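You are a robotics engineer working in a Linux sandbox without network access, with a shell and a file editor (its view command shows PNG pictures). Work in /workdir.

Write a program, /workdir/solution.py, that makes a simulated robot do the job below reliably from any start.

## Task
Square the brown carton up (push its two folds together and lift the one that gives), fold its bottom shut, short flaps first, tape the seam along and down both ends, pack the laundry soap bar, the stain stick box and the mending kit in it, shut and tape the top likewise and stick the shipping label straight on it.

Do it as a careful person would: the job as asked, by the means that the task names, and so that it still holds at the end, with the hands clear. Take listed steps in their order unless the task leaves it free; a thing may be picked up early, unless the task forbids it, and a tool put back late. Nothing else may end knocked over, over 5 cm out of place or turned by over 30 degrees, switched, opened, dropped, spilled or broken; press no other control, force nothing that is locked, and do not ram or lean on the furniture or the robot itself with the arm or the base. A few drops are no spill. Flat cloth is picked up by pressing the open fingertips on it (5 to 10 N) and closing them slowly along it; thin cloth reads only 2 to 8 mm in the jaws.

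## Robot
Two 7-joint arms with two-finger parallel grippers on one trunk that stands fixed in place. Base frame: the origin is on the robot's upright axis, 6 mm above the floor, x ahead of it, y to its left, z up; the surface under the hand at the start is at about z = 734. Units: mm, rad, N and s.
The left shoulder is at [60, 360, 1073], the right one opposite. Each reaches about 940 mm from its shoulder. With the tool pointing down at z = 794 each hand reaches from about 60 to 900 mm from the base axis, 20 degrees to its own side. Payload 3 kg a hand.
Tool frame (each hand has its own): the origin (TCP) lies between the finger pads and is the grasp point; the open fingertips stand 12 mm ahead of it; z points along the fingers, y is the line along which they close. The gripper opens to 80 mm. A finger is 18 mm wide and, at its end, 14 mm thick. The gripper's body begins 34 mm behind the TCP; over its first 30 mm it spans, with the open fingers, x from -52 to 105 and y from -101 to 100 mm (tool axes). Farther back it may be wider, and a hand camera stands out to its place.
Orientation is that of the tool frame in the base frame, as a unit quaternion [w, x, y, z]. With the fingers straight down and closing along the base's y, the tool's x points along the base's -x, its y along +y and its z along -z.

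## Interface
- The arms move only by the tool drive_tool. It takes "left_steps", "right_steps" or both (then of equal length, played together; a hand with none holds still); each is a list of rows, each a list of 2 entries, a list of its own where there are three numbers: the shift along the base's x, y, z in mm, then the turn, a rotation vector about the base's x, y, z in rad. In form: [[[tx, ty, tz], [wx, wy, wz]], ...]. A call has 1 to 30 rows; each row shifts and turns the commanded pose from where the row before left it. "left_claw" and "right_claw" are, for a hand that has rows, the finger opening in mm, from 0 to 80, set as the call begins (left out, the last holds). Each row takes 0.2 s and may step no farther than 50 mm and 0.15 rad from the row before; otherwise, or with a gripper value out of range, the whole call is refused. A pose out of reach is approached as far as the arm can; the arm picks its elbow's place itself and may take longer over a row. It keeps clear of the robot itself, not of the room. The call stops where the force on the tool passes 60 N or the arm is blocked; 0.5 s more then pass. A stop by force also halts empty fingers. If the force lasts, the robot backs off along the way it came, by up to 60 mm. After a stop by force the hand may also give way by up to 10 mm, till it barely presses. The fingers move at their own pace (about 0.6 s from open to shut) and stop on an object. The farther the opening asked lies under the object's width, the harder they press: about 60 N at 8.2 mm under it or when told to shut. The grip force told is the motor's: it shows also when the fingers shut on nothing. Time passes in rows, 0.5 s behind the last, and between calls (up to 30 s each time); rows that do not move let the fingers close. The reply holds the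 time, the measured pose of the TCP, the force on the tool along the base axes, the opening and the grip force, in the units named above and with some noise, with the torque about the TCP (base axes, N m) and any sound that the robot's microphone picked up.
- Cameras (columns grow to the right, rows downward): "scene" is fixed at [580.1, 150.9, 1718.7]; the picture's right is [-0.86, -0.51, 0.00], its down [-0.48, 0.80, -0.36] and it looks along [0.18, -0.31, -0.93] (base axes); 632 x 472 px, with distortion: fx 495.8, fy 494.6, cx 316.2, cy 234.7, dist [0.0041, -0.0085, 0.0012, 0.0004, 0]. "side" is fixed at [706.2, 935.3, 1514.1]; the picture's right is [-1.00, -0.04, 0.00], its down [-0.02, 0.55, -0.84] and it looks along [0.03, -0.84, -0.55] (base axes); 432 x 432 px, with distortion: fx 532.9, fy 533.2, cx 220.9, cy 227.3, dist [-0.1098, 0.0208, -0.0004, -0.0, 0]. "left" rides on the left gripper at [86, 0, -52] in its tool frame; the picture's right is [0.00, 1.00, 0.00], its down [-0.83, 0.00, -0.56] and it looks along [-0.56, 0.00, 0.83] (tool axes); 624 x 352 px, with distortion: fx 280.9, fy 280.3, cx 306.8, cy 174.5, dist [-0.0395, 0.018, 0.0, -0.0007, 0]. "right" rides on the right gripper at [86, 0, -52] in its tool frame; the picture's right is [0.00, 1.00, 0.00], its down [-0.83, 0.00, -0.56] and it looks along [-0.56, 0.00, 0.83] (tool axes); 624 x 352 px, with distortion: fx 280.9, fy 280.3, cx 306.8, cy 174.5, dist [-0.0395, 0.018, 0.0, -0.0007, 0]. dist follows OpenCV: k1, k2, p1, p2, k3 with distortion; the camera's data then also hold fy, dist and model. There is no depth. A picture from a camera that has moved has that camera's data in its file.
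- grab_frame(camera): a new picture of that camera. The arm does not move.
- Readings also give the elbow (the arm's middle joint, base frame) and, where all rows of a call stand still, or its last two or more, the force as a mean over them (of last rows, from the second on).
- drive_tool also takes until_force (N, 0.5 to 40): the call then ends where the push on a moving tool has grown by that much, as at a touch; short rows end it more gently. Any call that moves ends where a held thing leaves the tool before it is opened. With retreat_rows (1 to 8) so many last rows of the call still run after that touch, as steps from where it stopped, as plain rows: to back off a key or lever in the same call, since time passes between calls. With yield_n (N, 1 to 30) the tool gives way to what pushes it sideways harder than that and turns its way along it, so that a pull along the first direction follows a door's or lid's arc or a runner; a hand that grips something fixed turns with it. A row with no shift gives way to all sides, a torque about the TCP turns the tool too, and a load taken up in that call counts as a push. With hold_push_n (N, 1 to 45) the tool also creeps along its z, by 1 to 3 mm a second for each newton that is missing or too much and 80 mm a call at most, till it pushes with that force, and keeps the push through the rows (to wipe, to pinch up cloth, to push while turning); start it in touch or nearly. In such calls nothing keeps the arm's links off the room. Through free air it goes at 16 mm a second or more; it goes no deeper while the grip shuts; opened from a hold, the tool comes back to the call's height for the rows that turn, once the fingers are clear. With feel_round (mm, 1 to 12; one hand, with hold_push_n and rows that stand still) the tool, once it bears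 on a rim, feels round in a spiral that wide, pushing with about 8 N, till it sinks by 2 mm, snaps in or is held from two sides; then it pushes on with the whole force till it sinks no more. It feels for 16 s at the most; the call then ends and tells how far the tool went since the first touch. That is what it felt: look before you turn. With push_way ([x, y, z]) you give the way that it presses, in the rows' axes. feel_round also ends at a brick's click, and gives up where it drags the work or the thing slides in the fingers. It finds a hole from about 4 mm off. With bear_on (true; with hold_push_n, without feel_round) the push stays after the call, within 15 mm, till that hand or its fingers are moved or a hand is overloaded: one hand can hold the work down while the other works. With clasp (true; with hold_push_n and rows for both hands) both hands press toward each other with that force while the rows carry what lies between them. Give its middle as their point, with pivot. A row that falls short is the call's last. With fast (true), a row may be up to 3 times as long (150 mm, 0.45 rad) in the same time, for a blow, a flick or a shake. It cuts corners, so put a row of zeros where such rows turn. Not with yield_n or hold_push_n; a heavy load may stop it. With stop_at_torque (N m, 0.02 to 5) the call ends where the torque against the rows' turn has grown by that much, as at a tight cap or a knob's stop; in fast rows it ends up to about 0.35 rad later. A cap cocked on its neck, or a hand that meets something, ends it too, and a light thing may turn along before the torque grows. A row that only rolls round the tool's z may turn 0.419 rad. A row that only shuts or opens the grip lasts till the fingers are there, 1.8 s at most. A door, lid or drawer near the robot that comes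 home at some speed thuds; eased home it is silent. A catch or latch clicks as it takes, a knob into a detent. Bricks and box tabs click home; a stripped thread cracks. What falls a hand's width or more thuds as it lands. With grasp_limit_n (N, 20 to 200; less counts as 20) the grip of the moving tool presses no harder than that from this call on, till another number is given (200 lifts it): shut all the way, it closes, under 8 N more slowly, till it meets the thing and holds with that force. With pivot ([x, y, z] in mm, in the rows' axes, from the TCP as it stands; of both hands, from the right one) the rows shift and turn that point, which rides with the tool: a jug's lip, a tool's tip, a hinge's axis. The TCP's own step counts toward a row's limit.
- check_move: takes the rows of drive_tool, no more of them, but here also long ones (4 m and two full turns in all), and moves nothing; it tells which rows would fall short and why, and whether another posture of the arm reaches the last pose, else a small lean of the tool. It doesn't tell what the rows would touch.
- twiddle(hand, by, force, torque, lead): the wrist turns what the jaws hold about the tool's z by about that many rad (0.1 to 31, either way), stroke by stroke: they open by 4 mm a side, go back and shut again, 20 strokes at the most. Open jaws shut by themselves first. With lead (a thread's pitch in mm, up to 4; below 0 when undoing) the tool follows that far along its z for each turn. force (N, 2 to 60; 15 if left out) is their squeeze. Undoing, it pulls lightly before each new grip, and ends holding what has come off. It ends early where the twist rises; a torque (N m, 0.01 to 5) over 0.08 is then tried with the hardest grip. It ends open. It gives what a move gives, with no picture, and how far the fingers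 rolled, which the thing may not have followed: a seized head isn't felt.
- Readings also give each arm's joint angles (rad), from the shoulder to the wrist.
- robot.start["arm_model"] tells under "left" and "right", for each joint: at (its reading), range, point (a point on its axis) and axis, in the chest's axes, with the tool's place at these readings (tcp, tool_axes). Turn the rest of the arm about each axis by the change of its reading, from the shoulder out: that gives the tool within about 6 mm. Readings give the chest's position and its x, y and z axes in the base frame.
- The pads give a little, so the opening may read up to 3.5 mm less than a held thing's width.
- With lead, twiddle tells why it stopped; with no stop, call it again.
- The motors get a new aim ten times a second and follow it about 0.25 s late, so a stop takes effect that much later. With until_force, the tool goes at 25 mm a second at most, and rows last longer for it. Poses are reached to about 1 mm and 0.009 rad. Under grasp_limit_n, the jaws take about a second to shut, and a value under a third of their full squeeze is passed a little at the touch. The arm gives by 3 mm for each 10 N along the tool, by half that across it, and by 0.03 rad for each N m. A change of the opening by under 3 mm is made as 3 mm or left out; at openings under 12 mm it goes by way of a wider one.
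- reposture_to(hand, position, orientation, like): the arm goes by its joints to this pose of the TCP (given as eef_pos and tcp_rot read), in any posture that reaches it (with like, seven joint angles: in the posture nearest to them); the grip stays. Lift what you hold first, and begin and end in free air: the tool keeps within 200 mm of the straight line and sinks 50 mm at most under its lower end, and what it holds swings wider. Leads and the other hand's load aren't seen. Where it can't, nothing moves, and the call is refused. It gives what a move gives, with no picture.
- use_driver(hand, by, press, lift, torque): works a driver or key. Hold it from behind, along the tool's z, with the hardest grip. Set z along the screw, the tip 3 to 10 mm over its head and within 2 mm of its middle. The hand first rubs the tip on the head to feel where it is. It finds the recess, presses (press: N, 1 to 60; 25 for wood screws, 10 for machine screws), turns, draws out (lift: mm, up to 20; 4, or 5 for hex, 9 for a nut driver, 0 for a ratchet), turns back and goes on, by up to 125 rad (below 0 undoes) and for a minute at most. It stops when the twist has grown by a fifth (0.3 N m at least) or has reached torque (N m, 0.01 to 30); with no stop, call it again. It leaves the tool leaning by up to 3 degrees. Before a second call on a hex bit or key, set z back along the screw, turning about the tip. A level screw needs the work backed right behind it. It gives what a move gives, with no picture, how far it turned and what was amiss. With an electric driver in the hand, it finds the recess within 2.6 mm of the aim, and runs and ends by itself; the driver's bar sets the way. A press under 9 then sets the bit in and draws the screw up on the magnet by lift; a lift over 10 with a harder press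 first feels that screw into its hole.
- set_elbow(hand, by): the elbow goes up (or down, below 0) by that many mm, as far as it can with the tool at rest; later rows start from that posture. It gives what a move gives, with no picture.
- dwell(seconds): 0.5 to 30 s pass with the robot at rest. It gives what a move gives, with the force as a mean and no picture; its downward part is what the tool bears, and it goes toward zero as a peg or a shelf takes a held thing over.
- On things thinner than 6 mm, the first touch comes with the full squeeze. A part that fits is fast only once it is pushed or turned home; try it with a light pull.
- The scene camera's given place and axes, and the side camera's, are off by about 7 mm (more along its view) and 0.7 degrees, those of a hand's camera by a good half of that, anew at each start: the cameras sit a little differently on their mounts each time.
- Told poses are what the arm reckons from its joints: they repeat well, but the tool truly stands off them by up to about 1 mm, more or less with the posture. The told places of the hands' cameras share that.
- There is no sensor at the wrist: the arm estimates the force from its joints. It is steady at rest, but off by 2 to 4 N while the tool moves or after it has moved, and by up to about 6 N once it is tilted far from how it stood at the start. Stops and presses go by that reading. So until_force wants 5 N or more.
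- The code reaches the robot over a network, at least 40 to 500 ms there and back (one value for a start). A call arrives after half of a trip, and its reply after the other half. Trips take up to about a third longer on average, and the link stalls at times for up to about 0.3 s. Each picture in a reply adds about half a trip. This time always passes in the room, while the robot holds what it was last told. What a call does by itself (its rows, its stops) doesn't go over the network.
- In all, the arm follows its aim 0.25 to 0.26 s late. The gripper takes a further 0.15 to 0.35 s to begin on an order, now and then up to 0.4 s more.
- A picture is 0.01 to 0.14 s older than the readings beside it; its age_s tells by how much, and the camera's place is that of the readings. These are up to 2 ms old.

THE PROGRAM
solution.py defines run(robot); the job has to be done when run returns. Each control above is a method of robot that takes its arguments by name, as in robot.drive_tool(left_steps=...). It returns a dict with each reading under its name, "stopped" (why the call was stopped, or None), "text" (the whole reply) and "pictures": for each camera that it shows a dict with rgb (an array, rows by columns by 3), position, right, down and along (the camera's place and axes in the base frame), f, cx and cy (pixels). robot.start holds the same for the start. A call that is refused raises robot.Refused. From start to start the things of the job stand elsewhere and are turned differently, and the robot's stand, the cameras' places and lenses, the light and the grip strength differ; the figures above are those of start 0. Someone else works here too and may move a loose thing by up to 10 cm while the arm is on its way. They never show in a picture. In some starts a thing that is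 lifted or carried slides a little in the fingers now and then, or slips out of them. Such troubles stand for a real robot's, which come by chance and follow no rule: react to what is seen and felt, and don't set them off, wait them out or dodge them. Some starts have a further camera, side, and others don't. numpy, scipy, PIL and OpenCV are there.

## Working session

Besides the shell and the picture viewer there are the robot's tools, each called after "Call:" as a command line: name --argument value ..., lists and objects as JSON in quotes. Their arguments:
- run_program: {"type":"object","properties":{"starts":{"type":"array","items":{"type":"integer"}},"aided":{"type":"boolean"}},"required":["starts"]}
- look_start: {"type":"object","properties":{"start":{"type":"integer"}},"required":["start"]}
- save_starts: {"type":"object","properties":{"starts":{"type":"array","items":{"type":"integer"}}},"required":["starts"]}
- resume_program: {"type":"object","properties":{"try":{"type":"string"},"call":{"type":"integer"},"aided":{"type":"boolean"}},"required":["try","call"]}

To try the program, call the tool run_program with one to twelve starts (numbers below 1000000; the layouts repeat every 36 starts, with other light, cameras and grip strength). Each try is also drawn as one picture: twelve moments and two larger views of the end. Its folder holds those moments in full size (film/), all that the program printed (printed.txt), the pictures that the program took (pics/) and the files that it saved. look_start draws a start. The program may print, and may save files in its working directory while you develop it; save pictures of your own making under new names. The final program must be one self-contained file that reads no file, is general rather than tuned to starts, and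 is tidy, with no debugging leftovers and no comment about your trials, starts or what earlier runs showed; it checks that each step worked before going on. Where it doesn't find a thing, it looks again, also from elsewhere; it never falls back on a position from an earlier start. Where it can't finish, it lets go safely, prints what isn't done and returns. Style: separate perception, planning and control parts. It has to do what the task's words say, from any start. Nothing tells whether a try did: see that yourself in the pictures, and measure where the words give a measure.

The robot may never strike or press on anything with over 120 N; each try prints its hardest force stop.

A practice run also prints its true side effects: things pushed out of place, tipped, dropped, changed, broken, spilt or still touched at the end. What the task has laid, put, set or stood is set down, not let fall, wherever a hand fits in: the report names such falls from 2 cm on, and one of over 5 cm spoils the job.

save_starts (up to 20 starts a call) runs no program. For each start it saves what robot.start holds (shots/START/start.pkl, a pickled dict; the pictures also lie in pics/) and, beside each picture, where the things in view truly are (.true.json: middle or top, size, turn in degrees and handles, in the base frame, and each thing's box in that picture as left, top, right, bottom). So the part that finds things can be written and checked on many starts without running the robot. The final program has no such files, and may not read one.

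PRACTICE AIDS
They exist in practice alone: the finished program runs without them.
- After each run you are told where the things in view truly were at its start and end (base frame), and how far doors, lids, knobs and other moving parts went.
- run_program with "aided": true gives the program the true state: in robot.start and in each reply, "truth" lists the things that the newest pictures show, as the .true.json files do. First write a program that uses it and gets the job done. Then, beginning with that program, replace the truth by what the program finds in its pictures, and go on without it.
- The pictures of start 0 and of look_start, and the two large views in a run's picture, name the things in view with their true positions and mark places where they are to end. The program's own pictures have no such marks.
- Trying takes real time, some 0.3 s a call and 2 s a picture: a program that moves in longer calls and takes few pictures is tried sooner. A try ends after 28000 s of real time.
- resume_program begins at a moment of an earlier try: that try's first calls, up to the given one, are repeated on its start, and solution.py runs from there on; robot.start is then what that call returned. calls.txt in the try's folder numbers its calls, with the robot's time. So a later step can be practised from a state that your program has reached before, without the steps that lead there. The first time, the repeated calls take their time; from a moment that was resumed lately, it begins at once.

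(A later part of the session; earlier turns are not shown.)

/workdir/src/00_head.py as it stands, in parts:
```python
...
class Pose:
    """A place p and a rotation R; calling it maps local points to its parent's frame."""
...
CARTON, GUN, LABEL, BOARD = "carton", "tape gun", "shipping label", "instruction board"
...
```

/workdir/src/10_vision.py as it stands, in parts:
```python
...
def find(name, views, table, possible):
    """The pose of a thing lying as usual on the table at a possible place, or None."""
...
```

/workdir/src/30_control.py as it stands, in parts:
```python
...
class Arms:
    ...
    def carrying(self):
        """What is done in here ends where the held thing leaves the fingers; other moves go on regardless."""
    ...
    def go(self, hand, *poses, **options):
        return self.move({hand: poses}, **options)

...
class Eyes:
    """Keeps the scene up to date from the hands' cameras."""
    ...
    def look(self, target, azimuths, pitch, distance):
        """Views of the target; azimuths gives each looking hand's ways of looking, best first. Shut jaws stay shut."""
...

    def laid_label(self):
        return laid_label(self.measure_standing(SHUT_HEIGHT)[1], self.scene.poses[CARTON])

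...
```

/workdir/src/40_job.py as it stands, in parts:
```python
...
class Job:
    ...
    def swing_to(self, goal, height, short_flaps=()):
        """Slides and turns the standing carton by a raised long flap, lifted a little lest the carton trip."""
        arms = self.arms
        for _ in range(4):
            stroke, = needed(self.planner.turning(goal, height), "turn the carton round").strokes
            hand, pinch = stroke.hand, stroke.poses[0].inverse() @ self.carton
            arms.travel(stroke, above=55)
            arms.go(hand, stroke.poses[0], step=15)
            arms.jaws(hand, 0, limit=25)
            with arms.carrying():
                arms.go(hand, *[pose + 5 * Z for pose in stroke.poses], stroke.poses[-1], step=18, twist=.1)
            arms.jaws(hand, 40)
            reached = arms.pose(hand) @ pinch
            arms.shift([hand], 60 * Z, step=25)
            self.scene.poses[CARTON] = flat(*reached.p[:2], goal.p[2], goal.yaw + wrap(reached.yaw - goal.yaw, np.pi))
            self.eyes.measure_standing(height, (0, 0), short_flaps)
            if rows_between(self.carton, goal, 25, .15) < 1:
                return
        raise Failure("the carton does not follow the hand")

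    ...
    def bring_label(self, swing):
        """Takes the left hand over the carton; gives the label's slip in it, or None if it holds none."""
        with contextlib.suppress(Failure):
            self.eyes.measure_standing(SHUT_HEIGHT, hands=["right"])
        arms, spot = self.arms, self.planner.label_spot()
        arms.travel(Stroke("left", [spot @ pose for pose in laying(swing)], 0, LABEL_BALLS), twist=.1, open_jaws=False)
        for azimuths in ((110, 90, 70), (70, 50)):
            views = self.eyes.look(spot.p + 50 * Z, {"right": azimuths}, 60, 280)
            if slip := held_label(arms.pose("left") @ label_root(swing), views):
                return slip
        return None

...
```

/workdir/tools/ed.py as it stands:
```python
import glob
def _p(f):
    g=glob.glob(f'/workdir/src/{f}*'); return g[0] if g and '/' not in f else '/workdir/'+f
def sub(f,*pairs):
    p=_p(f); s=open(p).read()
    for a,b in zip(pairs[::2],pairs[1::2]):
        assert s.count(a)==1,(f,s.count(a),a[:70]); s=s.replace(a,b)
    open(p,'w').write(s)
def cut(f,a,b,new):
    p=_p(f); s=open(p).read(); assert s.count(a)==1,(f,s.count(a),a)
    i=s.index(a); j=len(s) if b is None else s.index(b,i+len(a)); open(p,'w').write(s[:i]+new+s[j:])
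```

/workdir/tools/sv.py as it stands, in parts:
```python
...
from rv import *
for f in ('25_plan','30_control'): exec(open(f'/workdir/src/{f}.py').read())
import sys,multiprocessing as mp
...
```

```bash
cd /workdir && sed -n 45,119p src/00_head.py | grep -n "class Pose" -A14; ./py - <<'E'
from ed import *
sub('40_job','''            with arms.carrying():
                arms.go("left", *peel[3:], step=5)
                if slip := self.bring_label(swing):
                    return swing, slip
''','''            with arms.carrying():
                arms.go("left", *peel[3:], step=5)
            if (slip := self.bring_label(swing)) or not self.eyes.label_on_feeder():
                return swing, slip or self.bring_label(swing) or Pose(0 * X)
''','''gives the label's slip in it, or None if it holds none."""''','''gives the label's slip in it, or None if none shows there."""''')
sub('30_control','''    def laid_label(self):
''','''    def label_on_feeder(self):
        views = self.look(self.scene.poses[LABEL].p, {"left": (0, -25, 25)}, 70, 330)
        return find(LABEL, views, self.scene.table, self.scene.in_the_open)

    def laid_label(self):
''')
E
grep -n "^def find(" -B22 -A14 src/10_vision.py | cut -d- -f2-
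cat > /tmp/x2.py <<'E'
def held_label(*a): return None
E
./build from=124_start2072:11 extra=/tmp/x2.py
```

```text
10:class Pose:
11-    """A place p and a rotation R; calling it maps local points to its parent's frame."""
12-
13-    def __init__(self, p, R=np.eye(3)):
14-        self.p, self.R = np.asarray(p, float), R
15-
16-    def __call__(self, *point):
17-        return self.p + np.asarray(point[0] if len(point) == 1 else point, float) @ self.R.T
18-
19-    def __matmul__(self, other):
20-        return Pose(self(other.p), self.R @ other.R)
21-
22-    def __add__(self, shift):
23-        return Pose(self.p + shift, self.R)
24-
    return [(*(point - turn(Z * yaw) @ anchor)[:2], yaw) for point in points for yaw in rad(yaws)]


def find_flat_carton(views, table):
    middles = [point for view in views for point in view.blobs("brown", table + 10, 2)]
    guesses = guesses_at(middles, Y * (LEFT_FOLD + RIGHT_FOLD) / 2, np.arange(-45, 46, 15))
    return locate(flat_carton_parts(), guesses, views, table, 20.)


# How a thing is looked for: its colours with their heights, the point of it that shows them, and its possible turns.
CLUES = {SOAP: ({"yellow": 20}, 0 * X, range(0, 180, 20)),
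         STICK: ({"teal": 20}, 0 * X, range(0, 180, 20)),
         KIT: ({"purple": 20}, 0 * X, range(0, 180, 20)),
         GUN: ({"blue": GUN_HUB[2]}, GUN_HUB, range(-180, 180, 6)),
         LABEL: ({"white": FEEDER_HEIGHT, "dark": 45}, 0 * X, range(-60, 61, 15))}


def sightings(views, colour, z, possible):
    """The possible places, at height z, of each view's largest patches of a colour."""
    return [point for view in views for point in list(filter(possible, view.blobs(colour, z, 10)))[:3]]


359:def find(name, views, table, possible):
    """The pose of a thing lying as usual on the table at a possible place, or None."""
    if name == CARTON:
        return find_flat_carton(views, table)
    colours, anchor, yaws = CLUES[name]
    points = [point for colour, height in colours.items()
              for point in sightings(views, colour, table + height, possible)]
    return locate(PARTS[name], guesses_at(points, anchor, yaws), views, table, least=.35 if name == GUN else .45)


def find_fallen(name, views, table, possible):
    """The pose of a thing that may lie on any face, or None."""
    colour, = CLUES[name][0]
    found = []
    for lie, parts in FALLEN[name]:
resume 124_start2072 call 504
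```

Call:
resume_program --try "124_start2072" --call 504 --aided true

```text
start 2072: the program ran to its end; ended at 1286 s after 70 calls; force stops 0; side effects: none; picture: runs/126_start2072/film.png
truly, at the start (base frame, mm): brown carton middle [647.0, -159.0, 747.0], turned -111.0 degrees; laundry soap bar middle [532.0, 40.0, 762.0], turned 91.0 degrees; brown carton inside top [605.0, -143.0, 834.0], turned -111.0 degrees; stain stick box middle [518.0, 137.0, 763.0], turned 0.0 degrees; mending kit middle [644.0, 127.0, 759.0], turned -11.0 degrees; shipping label middle [764.0, 94.0, 821.0], turned -108.0 degrees; brown carton back bottom flap middle [499.0, -285.0, 757.0], turned to 0.0 degrees (shut 90.0, open 0.0); brown carton back wall middle [587.0, -318.0, 757.0], turned to 178.0 degrees (shut 90.0, open 0.0); brown carton right bottom flap middle [490.0, -319.0, 750.0], turned to -0.0 degrees (shut 90.0, open 0.0); brown carton right wall middle [574.0, -351.0, 750.0], turned to 2.0 degrees (shut 90.0, open 0.0); brown carton front bottom flap middle [559.0, -126.0, 747.0], turned to 0.0 degrees (shut 90.0, open 0.0); brown carton left bottom flap middle [575.0, -94.0, 754.0], turned to 0.0 degrees (shut 90.0, open 0.0); brown carton back top flap middle [675.0, -351.0, 757.0], turned to 0.0 degrees (shut 90.0, open 0.0); brown carton left wall middle [659.0, -126.0, 754.0], turned to 2.0 degrees (shut 90.0, open 0.0); label feeder middle [789.0, 86.0, 783.0], turned -108.0 degrees; brown carton right top flap middle [659.0, -382.0, 750.0], turned to -0.0 degrees (shut 90.0, open 0.0)
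truly, at the end (base frame, mm): brown carton middle [681.0, 16.0, 798.0], turned -10.0 degrees; laundry soap bar middle [687.0, -87.0, 768.0], turned -99.0 degrees; brown carton inside top [666.0, -70.0, 753.0], turned -10.0 degrees; stain stick box middle [639.0, -93.0, 769.0], turned 81.0 degrees; mending kit middle [657.0, -102.0, 801.0], turned -98.0 degrees; shipping label middle [675.0, -25.0, 850.0], turned -99.0 degrees; blue tape gun middle [629.0, -588.0, 774.0], turned 27.0 degrees
truly, parts that move: brown carton back bottom flap turns from 90 (shut) to 0 (open) degrees: 0 at the start, -0.6 to 90.3 on the way, 90 at the end; brown carton back wall turns from 90 (shut) to 0 (open) degrees: 178 at the start, 45 to 178 on the way, 92.2 at the end; brown carton right bottom flap turns from 90 (shut) to 0 (open) degrees: -0 at the start, -0 to 153.2 on the way, 89.7 at the end; brown carton right wall turns from 90 (shut) to 0 (open) degrees: 2 at the start, 2 to 135 on the way, 87.8 at the end; brown carton front bottom flap turns from 90 (shut) to 0 (open) degrees: 0 at the start, -0.3 to 90.3 on the way, 90 at the end; brown carton left bottom flap turns from 90 (shut) to 0 (open) degrees: 0 at the start, 0 to 152.7 on the way, 89.7 at the end; brown carton back top flap turns from 90 (shut) to 0 (open) degrees: 0 at the start, -0.1 to 90.3 on the way, 90.2 at the end; brown carton left wall turns from 90 (shut) to 0 (open) degrees: 2 at the start, 2 to 135 on the way, 87.8 at the end
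ALL DONE sim 1286s real 220s
```

```bash
cd /workdir && r=$(./last); grep -n "PIC\|->" $r/log.txt | sed -E 's/ (soap|stick|kit|tape):[^ ]*//g' | cut -c1-130 | head -30
cat > /tmp/x2.py <<'E'
_seek=Eyes.seek
def seek(self,name):
    Eyes.seek=_seek; _seek(self,name)
    self.scene.poses[LABEL]=self.scene.poses[LABEL]@Pose(-35*X)
Eyes.seek=seek
E
./build from=124_start2072:11 extra=/tmp/x2.py
```

```text
4:[507] snap<look PIC left carto:679,16,798/-9/t90 label:764,94,821/-108 feede:789,86,783/-108 fb=90 lb=90 rb=90 bt=90 ft=90 lt=92
5:     find shipping label -> 763.6,93.8,-18.2 
6:     labelling -> 10 
15:[516] snap<look PIC right carto:679,16,798/-9/t90 label:735,103,891/-108/t43 feede:789,86,783/-108 fb=90 lb=90 rb=90 bt=90 ft=9
16:     fit_standing -> (669.2,-67.5,-8.9 -1.60 []) 
21:[521] snap<look PIC right carto:679,16,798/-9/t90 label:692,-27,916/-99/t47 bb=90 fb=90 lb=90 bt=90 ft=90 lt=92 rt=91 bw=92 lw=
22:     held_label -> None 
25:[524] snap<look PIC right carto:679,16,798/-9/t90 label:692,-27,916/-99/t47 bb=90 fb=90 lb=90 bt=90 ft=90 lt=92 rt=91 bw=92 lw=
26:     held_label -> None 
29:[527] snap<look PIC left carto:679,16,798/-9/t90 label:716,93,933/0/t90 feede:789,86,783/-108 fb=90 lb=90 rb=90 bt=90 ft=90 lt=
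30:     find shipping label -> None 
33:[530] snap<look PIC right carto:679,16,798/-9/t90 label:715,93,933/0/t90 feede:789,86,783/-108 fb=90 lb=90 rb=90 bt=90 ft=90 lt
34:     fit_standing -> (669.2,-67.8,-9.0 -1.75 []) 
40:[536] snap<look PIC right carto:679,16,798/-9/t90 label:692,-28,916/-98/t47 bb=90 fb=90 lb=90 bt=90 ft=90 lt=92 rt=91 bw=92 lw=
41:     held_label -> None 
44:[539] snap<look PIC right carto:679,16,798/-9/t90 label:693,-28,916/-98/t47 bb=90 fb=90 lb=90 bt=90 ft=90 lt=92 rt=91 bw=92 lw=
45:     held_label -> None 
47:     steadying_beside -> (100 45) 
58:[551] snap<look PIC left carto:680,16,798/-9/t90 label:674,-25,850/-99 feede:789,86,783/-108 bb=90 fb=90 lb=90 bt=90 ft=90 lt=9
59:[552] snap<look PIC right carto:680,16,798/-9/t90 label:674,-25,850/-99 feede:789,86,783/-108 bb=90 fb=90 lb=90 bt=90 ft=90 lt=
60:     fit_standing -> (669.5,-67.8,-9.2 -1.89 []) 
61:     laid_label -> 673.8,-24.1,-8.5 
63:     smoothing -> (left 0) 
81:[571] snap<look PIC left carto:681,16,798/-10/t90 label:675,-25,850/-99 feede:789,86,783/-108 bb=90 fb=90 lb=90 bt=90 ft=90 lt=
82:[572] snap<look PIC right carto:681,16,798/-10/t90 label:675,-25,850/-99 feede:789,86,783/-108 bb=90 fb=90 lb=90 bt=90 ft=90 lt
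83:     fit_standing -> (669.8,-68.2,-9.5 -1.96 []) 
84:     laid_label -> 674.4,-24.2,-8.8 
resume 124_start2072 call 504
```

Call:
resume_program --try "124_start2072" --call 504 --aided true

```text
start 2072: the program ran to its end; ended at 1306 s after 77 calls; force stops 0; side effects: none; picture: runs/127_start2072/film.png
truly, at the start (base frame, mm): brown carton middle [647.0, -159.0, 747.0], turned -111.0 degrees; laundry soap bar middle [532.0, 40.0, 762.0], turned 91.0 degrees; brown carton inside top [605.0, -143.0, 834.0], turned -111.0 degrees; stain stick box middle [518.0, 137.0, 763.0], turned 0.0 degrees; mending kit middle [644.0, 127.0, 759.0], turned -11.0 degrees; shipping label middle [764.0, 94.0, 821.0], turned -108.0 degrees; brown carton back bottom flap middle [499.0, -285.0, 757.0], turned to 0.0 degrees (shut 90.0, open 0.0); brown carton back wall middle [587.0, -318.0, 757.0], turned to 178.0 degrees (shut 90.0, open 0.0); brown carton right bottom flap middle [490.0, -319.0, 750.0], turned to -0.0 degrees (shut 90.0, open 0.0); brown carton right wall middle [574.0, -351.0, 750.0], turned to 2.0 degrees (shut 90.0, open 0.0); brown carton front bottom flap middle [559.0, -126.0, 747.0], turned to 0.0 degrees (shut 90.0, open 0.0); brown carton left bottom flap middle [575.0, -94.0, 754.0], turned to 0.0 degrees (shut 90.0, open 0.0); brown carton back top flap middle [675.0, -351.0, 757.0], turned to 0.0 degrees (shut 90.0, open 0.0); brown carton left wall middle [659.0, -126.0, 754.0], turned to 2.0 degrees (shut 90.0, open 0.0); label feeder middle [789.0, 86.0, 783.0], turned -108.0 degrees; brown carton right top flap middle [659.0, -382.0, 750.0], turned to -0.0 degrees (shut 90.0, open 0.0)
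truly, at the end (base frame, mm): brown carton middle [680.0, 14.0, 798.0], turned -10.0 degrees; shipping label middle [675.0, -26.0, 850.0], turned -99.0 degrees; blue tape gun middle [629.0, -588.0, 774.0], turned 27.0 degrees
truly, parts that move: brown carton back bottom flap turns from 90 (shut) to 0 (open) degrees: 0 at the start, 0 to 0 on the way, 0 at the end; brown carton back wall turns from 90 (shut) to 0 (open) degrees: 178 at the start, 92.2 to 178 on the way, 92.2 at the end; brown carton right bottom flap turns from 90 (shut) to 0 (open) degrees: -0 at the start, -0 to -0 on the way, -0 at the end; brown carton right wall turns from 90 (shut) to 0 (open) degrees: 2 at the start, 2 to 87.8 on the way, 87.8 at the end; brown carton front bottom flap turns from 90 (shut) to 0 (open) degrees: 0 at the start, 0 to 90 on the way, 90 at the end; brown carton left bottom flap turns from 90 (shut) to 0 (open) degrees: 0 at the start, 0 to 0 on the way, 0 at the end; brown carton back top flap turns from 90 (shut) to 0 (open) degrees: 0 at the start, 0 to 90.2 on the way, 90.2 at the end; brown carton left wall turns from 90 (shut) to 0 (open) degrees: 2 at the start, 2 to 87.8 on the way, 87.8 at the end
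ALL DONE sim 1306s real 222s
```

```bash
cd /workdir && r=$(./last); grep -n "PIC\|->" $r/log.txt | sed -E 's/ (soap|stick|kit|tape):[^ ]*//g' | cut -c1-130 | head -30
```

```text
4:[507] snap<look PIC left carto:679,16,798/-9/t90 label:764,94,821/-108 feede:789,86,783/-108 leafl:968,-211,878/-96 bt=90 ft=90 
5:     find shipping label -> 763.6,94.0,-18.2 
6:     labelling -> 15 
14:[515] snap<look PIC right carto:679,16,798/-9/t90 label:764,94,821/-108 feede:789,86,783/-108 bt=90 ft=90 lt=92 rt=91 bw=92 lw=
15:     fit_standing -> (669.0,-68.3,-8.9 -1.60 []) 
21:[521] snap<look PIC right carto:679,16,798/-9/t90 label:764,94,821/-108 feede:789,86,783/-108 leafl:968,-211,878/-96 bt=90 ft=9
22:     held_label -> None 
25:[524] snap<look PIC right carto:679,16,798/-9/t90 label:764,94,821/-108 feede:789,86,783/-108 leafl:968,-211,878/-96 bt=90 ft=9
26:     held_label -> None 
29:[527] snap<look PIC left carto:679,16,798/-9/t90 label:764,94,821/-108 feede:789,86,783/-108 leafl:968,-211,878/-96 bt=90 ft=90
30:     find shipping label -> 763.9,94.1,-18.1 
35:[532] snap<look PIC left carto:679,16,798/-9/t90 label:764,94,821/-108 feede:789,86,783/-108 leafl:968,-211,878/-96 bt=90 ft=90
36:     find shipping label -> 763.7,93.9,-18.4 
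37:     labelling -> 15 
45:[540] snap<look PIC right carto:679,16,798/-9/t90 label:736,102,891/-108/t43 feede:789,86,783/-108 leafl:968,-211,878/-96 bt=90
46:     fit_standing -> (669.0,-67.7,-8.9 -1.58 []) 
51:[545] snap<look PIC right carto:679,16,798/-9/t90 label:692,-28,916/-98/t47 feede:789,86,783/-108 leafl:968,-211,878/-96 bt=90 
52:     held_label -> 0.1,-0.1,-1.2 
54:     steadying_beside -> (100 60) 
67:[559] snap<look PIC left carto:679,15,798/-10/t90 label:674,-26,850/-99 feede:789,86,783/-108 bt=90 ft=90 lt=92 rt=91 bw=92 lw=
68:[560] snap<look PIC right carto:679,15,798/-10/t90 label:674,-26,850/-99 feede:789,86,783/-108 bt=90 ft=90 lt=92 rt=91 bw=92 lw
69:     fit_standing -> (667.8,-68.9,-9.8 -2.05 []) 
70:     laid_label -> 673.1,-25.0,-8.7 
72:     smoothing -> (left 0) 
89:[578] snap<look PIC left carto:680,14,798/-10/t90 label:675,-26,850/-99 feede:789,86,783/-108 bt=90 ft=90 lt=92 rt=91 bw=92 lw=
90:[579] snap<look PIC right carto:680,14,798/-10/t90 label:675,-26,850/-99 feede:789,86,783/-108 bt=90 ft=90 lt=92 rt=91 bw=92 lw
91:     fit_standing -> (668.4,-69.9,-9.9 -1.99 []) 
92:     laid_label -> 674.0,-25.7,-8.5 
```

```bash
cd /workdir && cp -r src bak/src_127; sed -n '369,446p;507,539p' src/10_vision.py; cat dev/trace.txt | paste -sd' '; grep -h "STEP\|PIC\|->" runs/124_start2072/log.txt | cut -c1-60 | awk '{print $1,$2,$3,$4}' | paste -sd'|' | sed 's/snap<//g; s/PIC//g' | cut -c1-2500
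```

```text
def find_fallen(name, views, table, possible):
    """The pose of a thing that may lie on any face, or None."""
    colour, = CLUES[name][0]
    found = []
    for lie, parts in FALLEN[name]:
        def model(values):
            return placed(parts, values, table)

        guesses = []
        for middle in (part.corners.mean(0) for part in parts[:2]):
            guesses += guesses_at(sightings(views, colour, table + middle[2], possible), middle, range(0, 360, 15))
        if guesses:
            values, support, count = fit(model, search(model, guesses, (8, 8, .1), views), vec(8, 8, .1), views)
            score = support + .5 * filled(model(values), views) + .05 * (lie.R[2, 2] > .5)
            if score > .55 and count > 14:
                found.append((score, coverage(model(values), views), flat(*values[:2], table, values[2]) @ lie))
    most = max([1] + [covered for _, covered, _ in found])
    return max(found, key=lambda entry: entry[0] + entry[1] / most, default=[None])[-1]


def ground_map(views, colour, points):
    """The share of the views seeing each point that show the colour there."""
    seeing = sum(view.at(view.seen, points) for view in views)
    return sum(view.at(view.colours[colour], points) for view in views) / np.maximum(seeing, 1)


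def ground_grid(table):
    return np.stack(np.meshgrid(np.arange(250, 1300, 4.), np.arange(-900, 700, 4.), [table]), -1)[:, :, 0]


def front_edge(points):
    """The middle of the line, about across the robot's view, that most points are on; x leads away from the robot."""
    def members(angle):
        depth = points[:, :2] @ (cos(angle), sin(angle))
        near = np.abs(depth[:, None] - depth) < 7
        return near[np.argmax(near.sum(1))]

    line = points[max(map(members, range(-40, 41)), key=np.sum)]
    return flat(*line.mean(0), -np.arctan(np.polyfit(line[:, 1], line[:, 0], 1)[0]))


def find_table_top(views, table):
    """The corners of the table's top as far as it is seen, or None."""
    grid = ground_grid(table)
    top = cv2.morphologyEx(np.uint8(ground_map(views, "lit table", grid) > .3), cv2.MORPH_OPEN, np.ones((9, 9)))
    _, pieces, stats, _ = cv2.connectedComponentsWithStats(top)
    top = (stats[:, cv2.CC_STAT_AREA] > 2500)[pieces] & (top > 0)
    if not top.any():
        return None
    points, edge = grid[top], front_edge(grid[top & (top.cumsum(1) == 1)])
    return cv2.boxPoints(cv2.minAreaRect(np.float32(points[edge.local(points)[:, 0] > -8, :2])))


def find_board(views, table):
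    """The middle of the foot of the instruction board, x toward its back, or None."""
    grid = ground_grid(table)[::2]
    top = ground_map(views, "lit table", grid)
    white = ground_map(views, "white", grid) + ground_map(views, "pale", grid) > .5

    def run(mask, first, last):
        return np.all([np.roll(mask, -k, 1) for k in range(first, last)], 0)

    points = grid[run(top > .3, -8, -3) & run(~white, -1, 0) & run(white, 0, 2) & run(top < .45, 2, 30)]
    return front_edge(points) if len(points) >= 15 else None


def in_sight(name, pose, views):
    corners = pose(np.vstack([part.corners for part in PARTS[name]]))
    return any(view.at(view.seen, corners).mean() > .6 for view in views)


def track(name, pose, views):
    """The thing's exact pose if it still lies about where it was, else None."""
    found = fit(lambda values: placed(PARTS[name], values, pose.p[2]), (*pose.p[:2], pose.yaw), vec(3, 3, .05), views)
    return flat(*found.values[:2], pose.p[2], found.values[2]) if found.support > .6 and found.count > 20 else None


def filled(parts, views):
Standing = namedtuple("Standing", "pose skew long_flaps")


def fit_standing(views, pose, height, long_flaps, short_flaps):
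    """The standing carton's pose, how far it is out of square and its long flaps' angles; or None."""
    def model(values):
        return placed(standing_parts(height, values[3], values[4:6], values[6:]), values, pose.p[2])

    flaps = rad([*long_flaps, *short_flaps])
    guess = np.r_[pose.p[:2], wrap(pose.yaw - rad(50), np.pi) + rad(50), 0, flaps]
    rough = search(model, [guess], np.r_[10, 10, .06, 0, .15 * (flaps > 0)], views)
    found = fit(model, rough, np.r_[15, 15, .1, .05, np.full(len(flaps), .1)], views)
    if found.support < .5:
        return None
    return Standing(flat(*found.values[:2], pose.p[2], found.values[2]), np.degrees(found.values[3]),
                    np.degrees(found.values[4:6]))


def short_flap_angle(views, pose, height, side):
    """The angle in degrees at which a folded short flap's free edge stands out against the carton's dark inside."""
    def contrast(angle, view, brightness):
        flap = pose @ Pose((side * 122, 0, height - 6), turn(-Y * side * rad(angle)))
        edge, inner = (view.project(flap(np.linspace((0, -75, radius), (0, 75, radius), 31)))
                       for radius in (FLAP, FLAP - 10))
        normal = unit((edge[-1] - edge[0]) @ [[0, -1], [1, 0]])
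        normal *= 2.5 * np.sign(normal @ (inner[15] - edge[15]))
        return np.mean(sample(brightness, edge + normal) - sample(brightness, edge - normal))

    images = [np.log(view.rgb[..., 0] + .05) for view in views]
    return max(range(30, 126), key=lambda angle: sum(contrast(angle, *pair) for pair in zip(views, images)))


def tape_cover(views, carton, height):
find track calibrate fit_tube fit_standing making_room standing_up flipping taping_place packing_place good_grip labelling _touch_table short_flap_angle   tape_cover smoothing  held_label laid_label steadying_beside find_fallen gun_flipping dragging_gun gun_righting
=== STEP 0 find|[3] survey  left|[4] survey  right|[7] survey  left|[8] survey  right|[11] survey  left|[12] survey  right|calibrate -> 647.0,-158.4,-20.7 |find tape gun ->|find shipping label ->|find stain stick box|find laundry soap bar|find mending kit ->|_touch_table -> 745.80 |calibrate -> 646.1,-158.6,-20.6 |find tape gun ->|find shipping label ->|find stain stick box|find laundry soap bar|find mending kit ->|=== STEP 1 square|making_room -> (() ((None|[31] look  left|[34] look  right|track carton -> 569.8,-194.8,-21.2|track stain stick box|track laundry soap bar|track mending kit ->|[37] square_up  left|[38] square_up  right|track carton -> 570.9,-195.3,-21.1|[54] look  left|[55] look  right|fit_tube -> (533.7,-291.6,-21.6 94.30)|[66] look  left|[67] look  right|fit_tube -> (532.6,-294.1,-21.4 91.50)|=== STEP 2 stand|standing_up -> (532.6,-294.1,0.0 1|[77] look  left|[78] look  right|fit_standing -> (531.7,-294.7,90.9 2.03|=== STEP 3 fold|[89] look  left|[90] look  right|fit_standing -> (531.4,-295.9,90.1 3.30|short_flap_angle -> 93 |short_flap_angle -> 95 |=== STEP 4 fold|taping_place -> 531.4,-295.9,20.0 6s|[100] look  left|[101] look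  right|fit_standing -> (532.4,-295.7,20.5 3.43|[112] look  left|[113] look  right|fit_standing -> (532.3,-295.1,21.2 3.21|=== STEP 5 tape|[120] grip_gun  right|track tape gun ->|[165] look  left|[166] look  right|fit_standing -> (533.5,-294.3,21.8 3.50|[169] look  right|[172] look  right|tape_cover -> (1.00 1.00|=== STEP 6 turn|flipping -> (533.5,-294.3,-10.0 -1|flipping -> (533.5,-294.3,-10.0 -1|[192] look  left|[193] look  right|fit_standing -> (535.1,-294.6,-11.7 -1.41|packing_place -> (535.1,-294.6,90.0 right)|[203] look  left|[204] look  right|fit_standing -> (534.4,-294.7,90.2 -1.28|=== STEP 7 pack|good_grip right stain stick|good_grip right laundry soap|[207] pack_good  right|track stain stick box|track laundry soap bar|[211] lies_between_fingers  right|[217] hangs_well  right|[231] look  right|good_grip right stain stick|[234] pack_good  right|track stain stick box|[256] lies_between_fingers  right|[293] hangs_well  right|[312] look  right|good_grip right mending kit|[327] look  left|find_fallen mending kit ->|[330] look  left|[333] look  left|find_fallen mending kit ->|good_grip right mending kit|[336] pack_good  right|track mending kit ->|[351] lies_between_fingers  right|[388] hangs_well  right|[407] look  right|=== STEP 8 fold|[418] look  left|[419] look  right|fit_standing -> (533.6,-295.7,90.6 -0.35|sho
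```

```bash
cd /workdir && awk 'length>120' src/*.py | head; ./build final && wc -l solution.py && python3 -c "import ast;ast.parse(open('solution.py').read())" && diff -r src bak/src_127 && echo same; python3 -m pyflakes solution.py 2>&1 | head
```

```text
2809 solution.py
same
python3.13: No module named pyflakes
```

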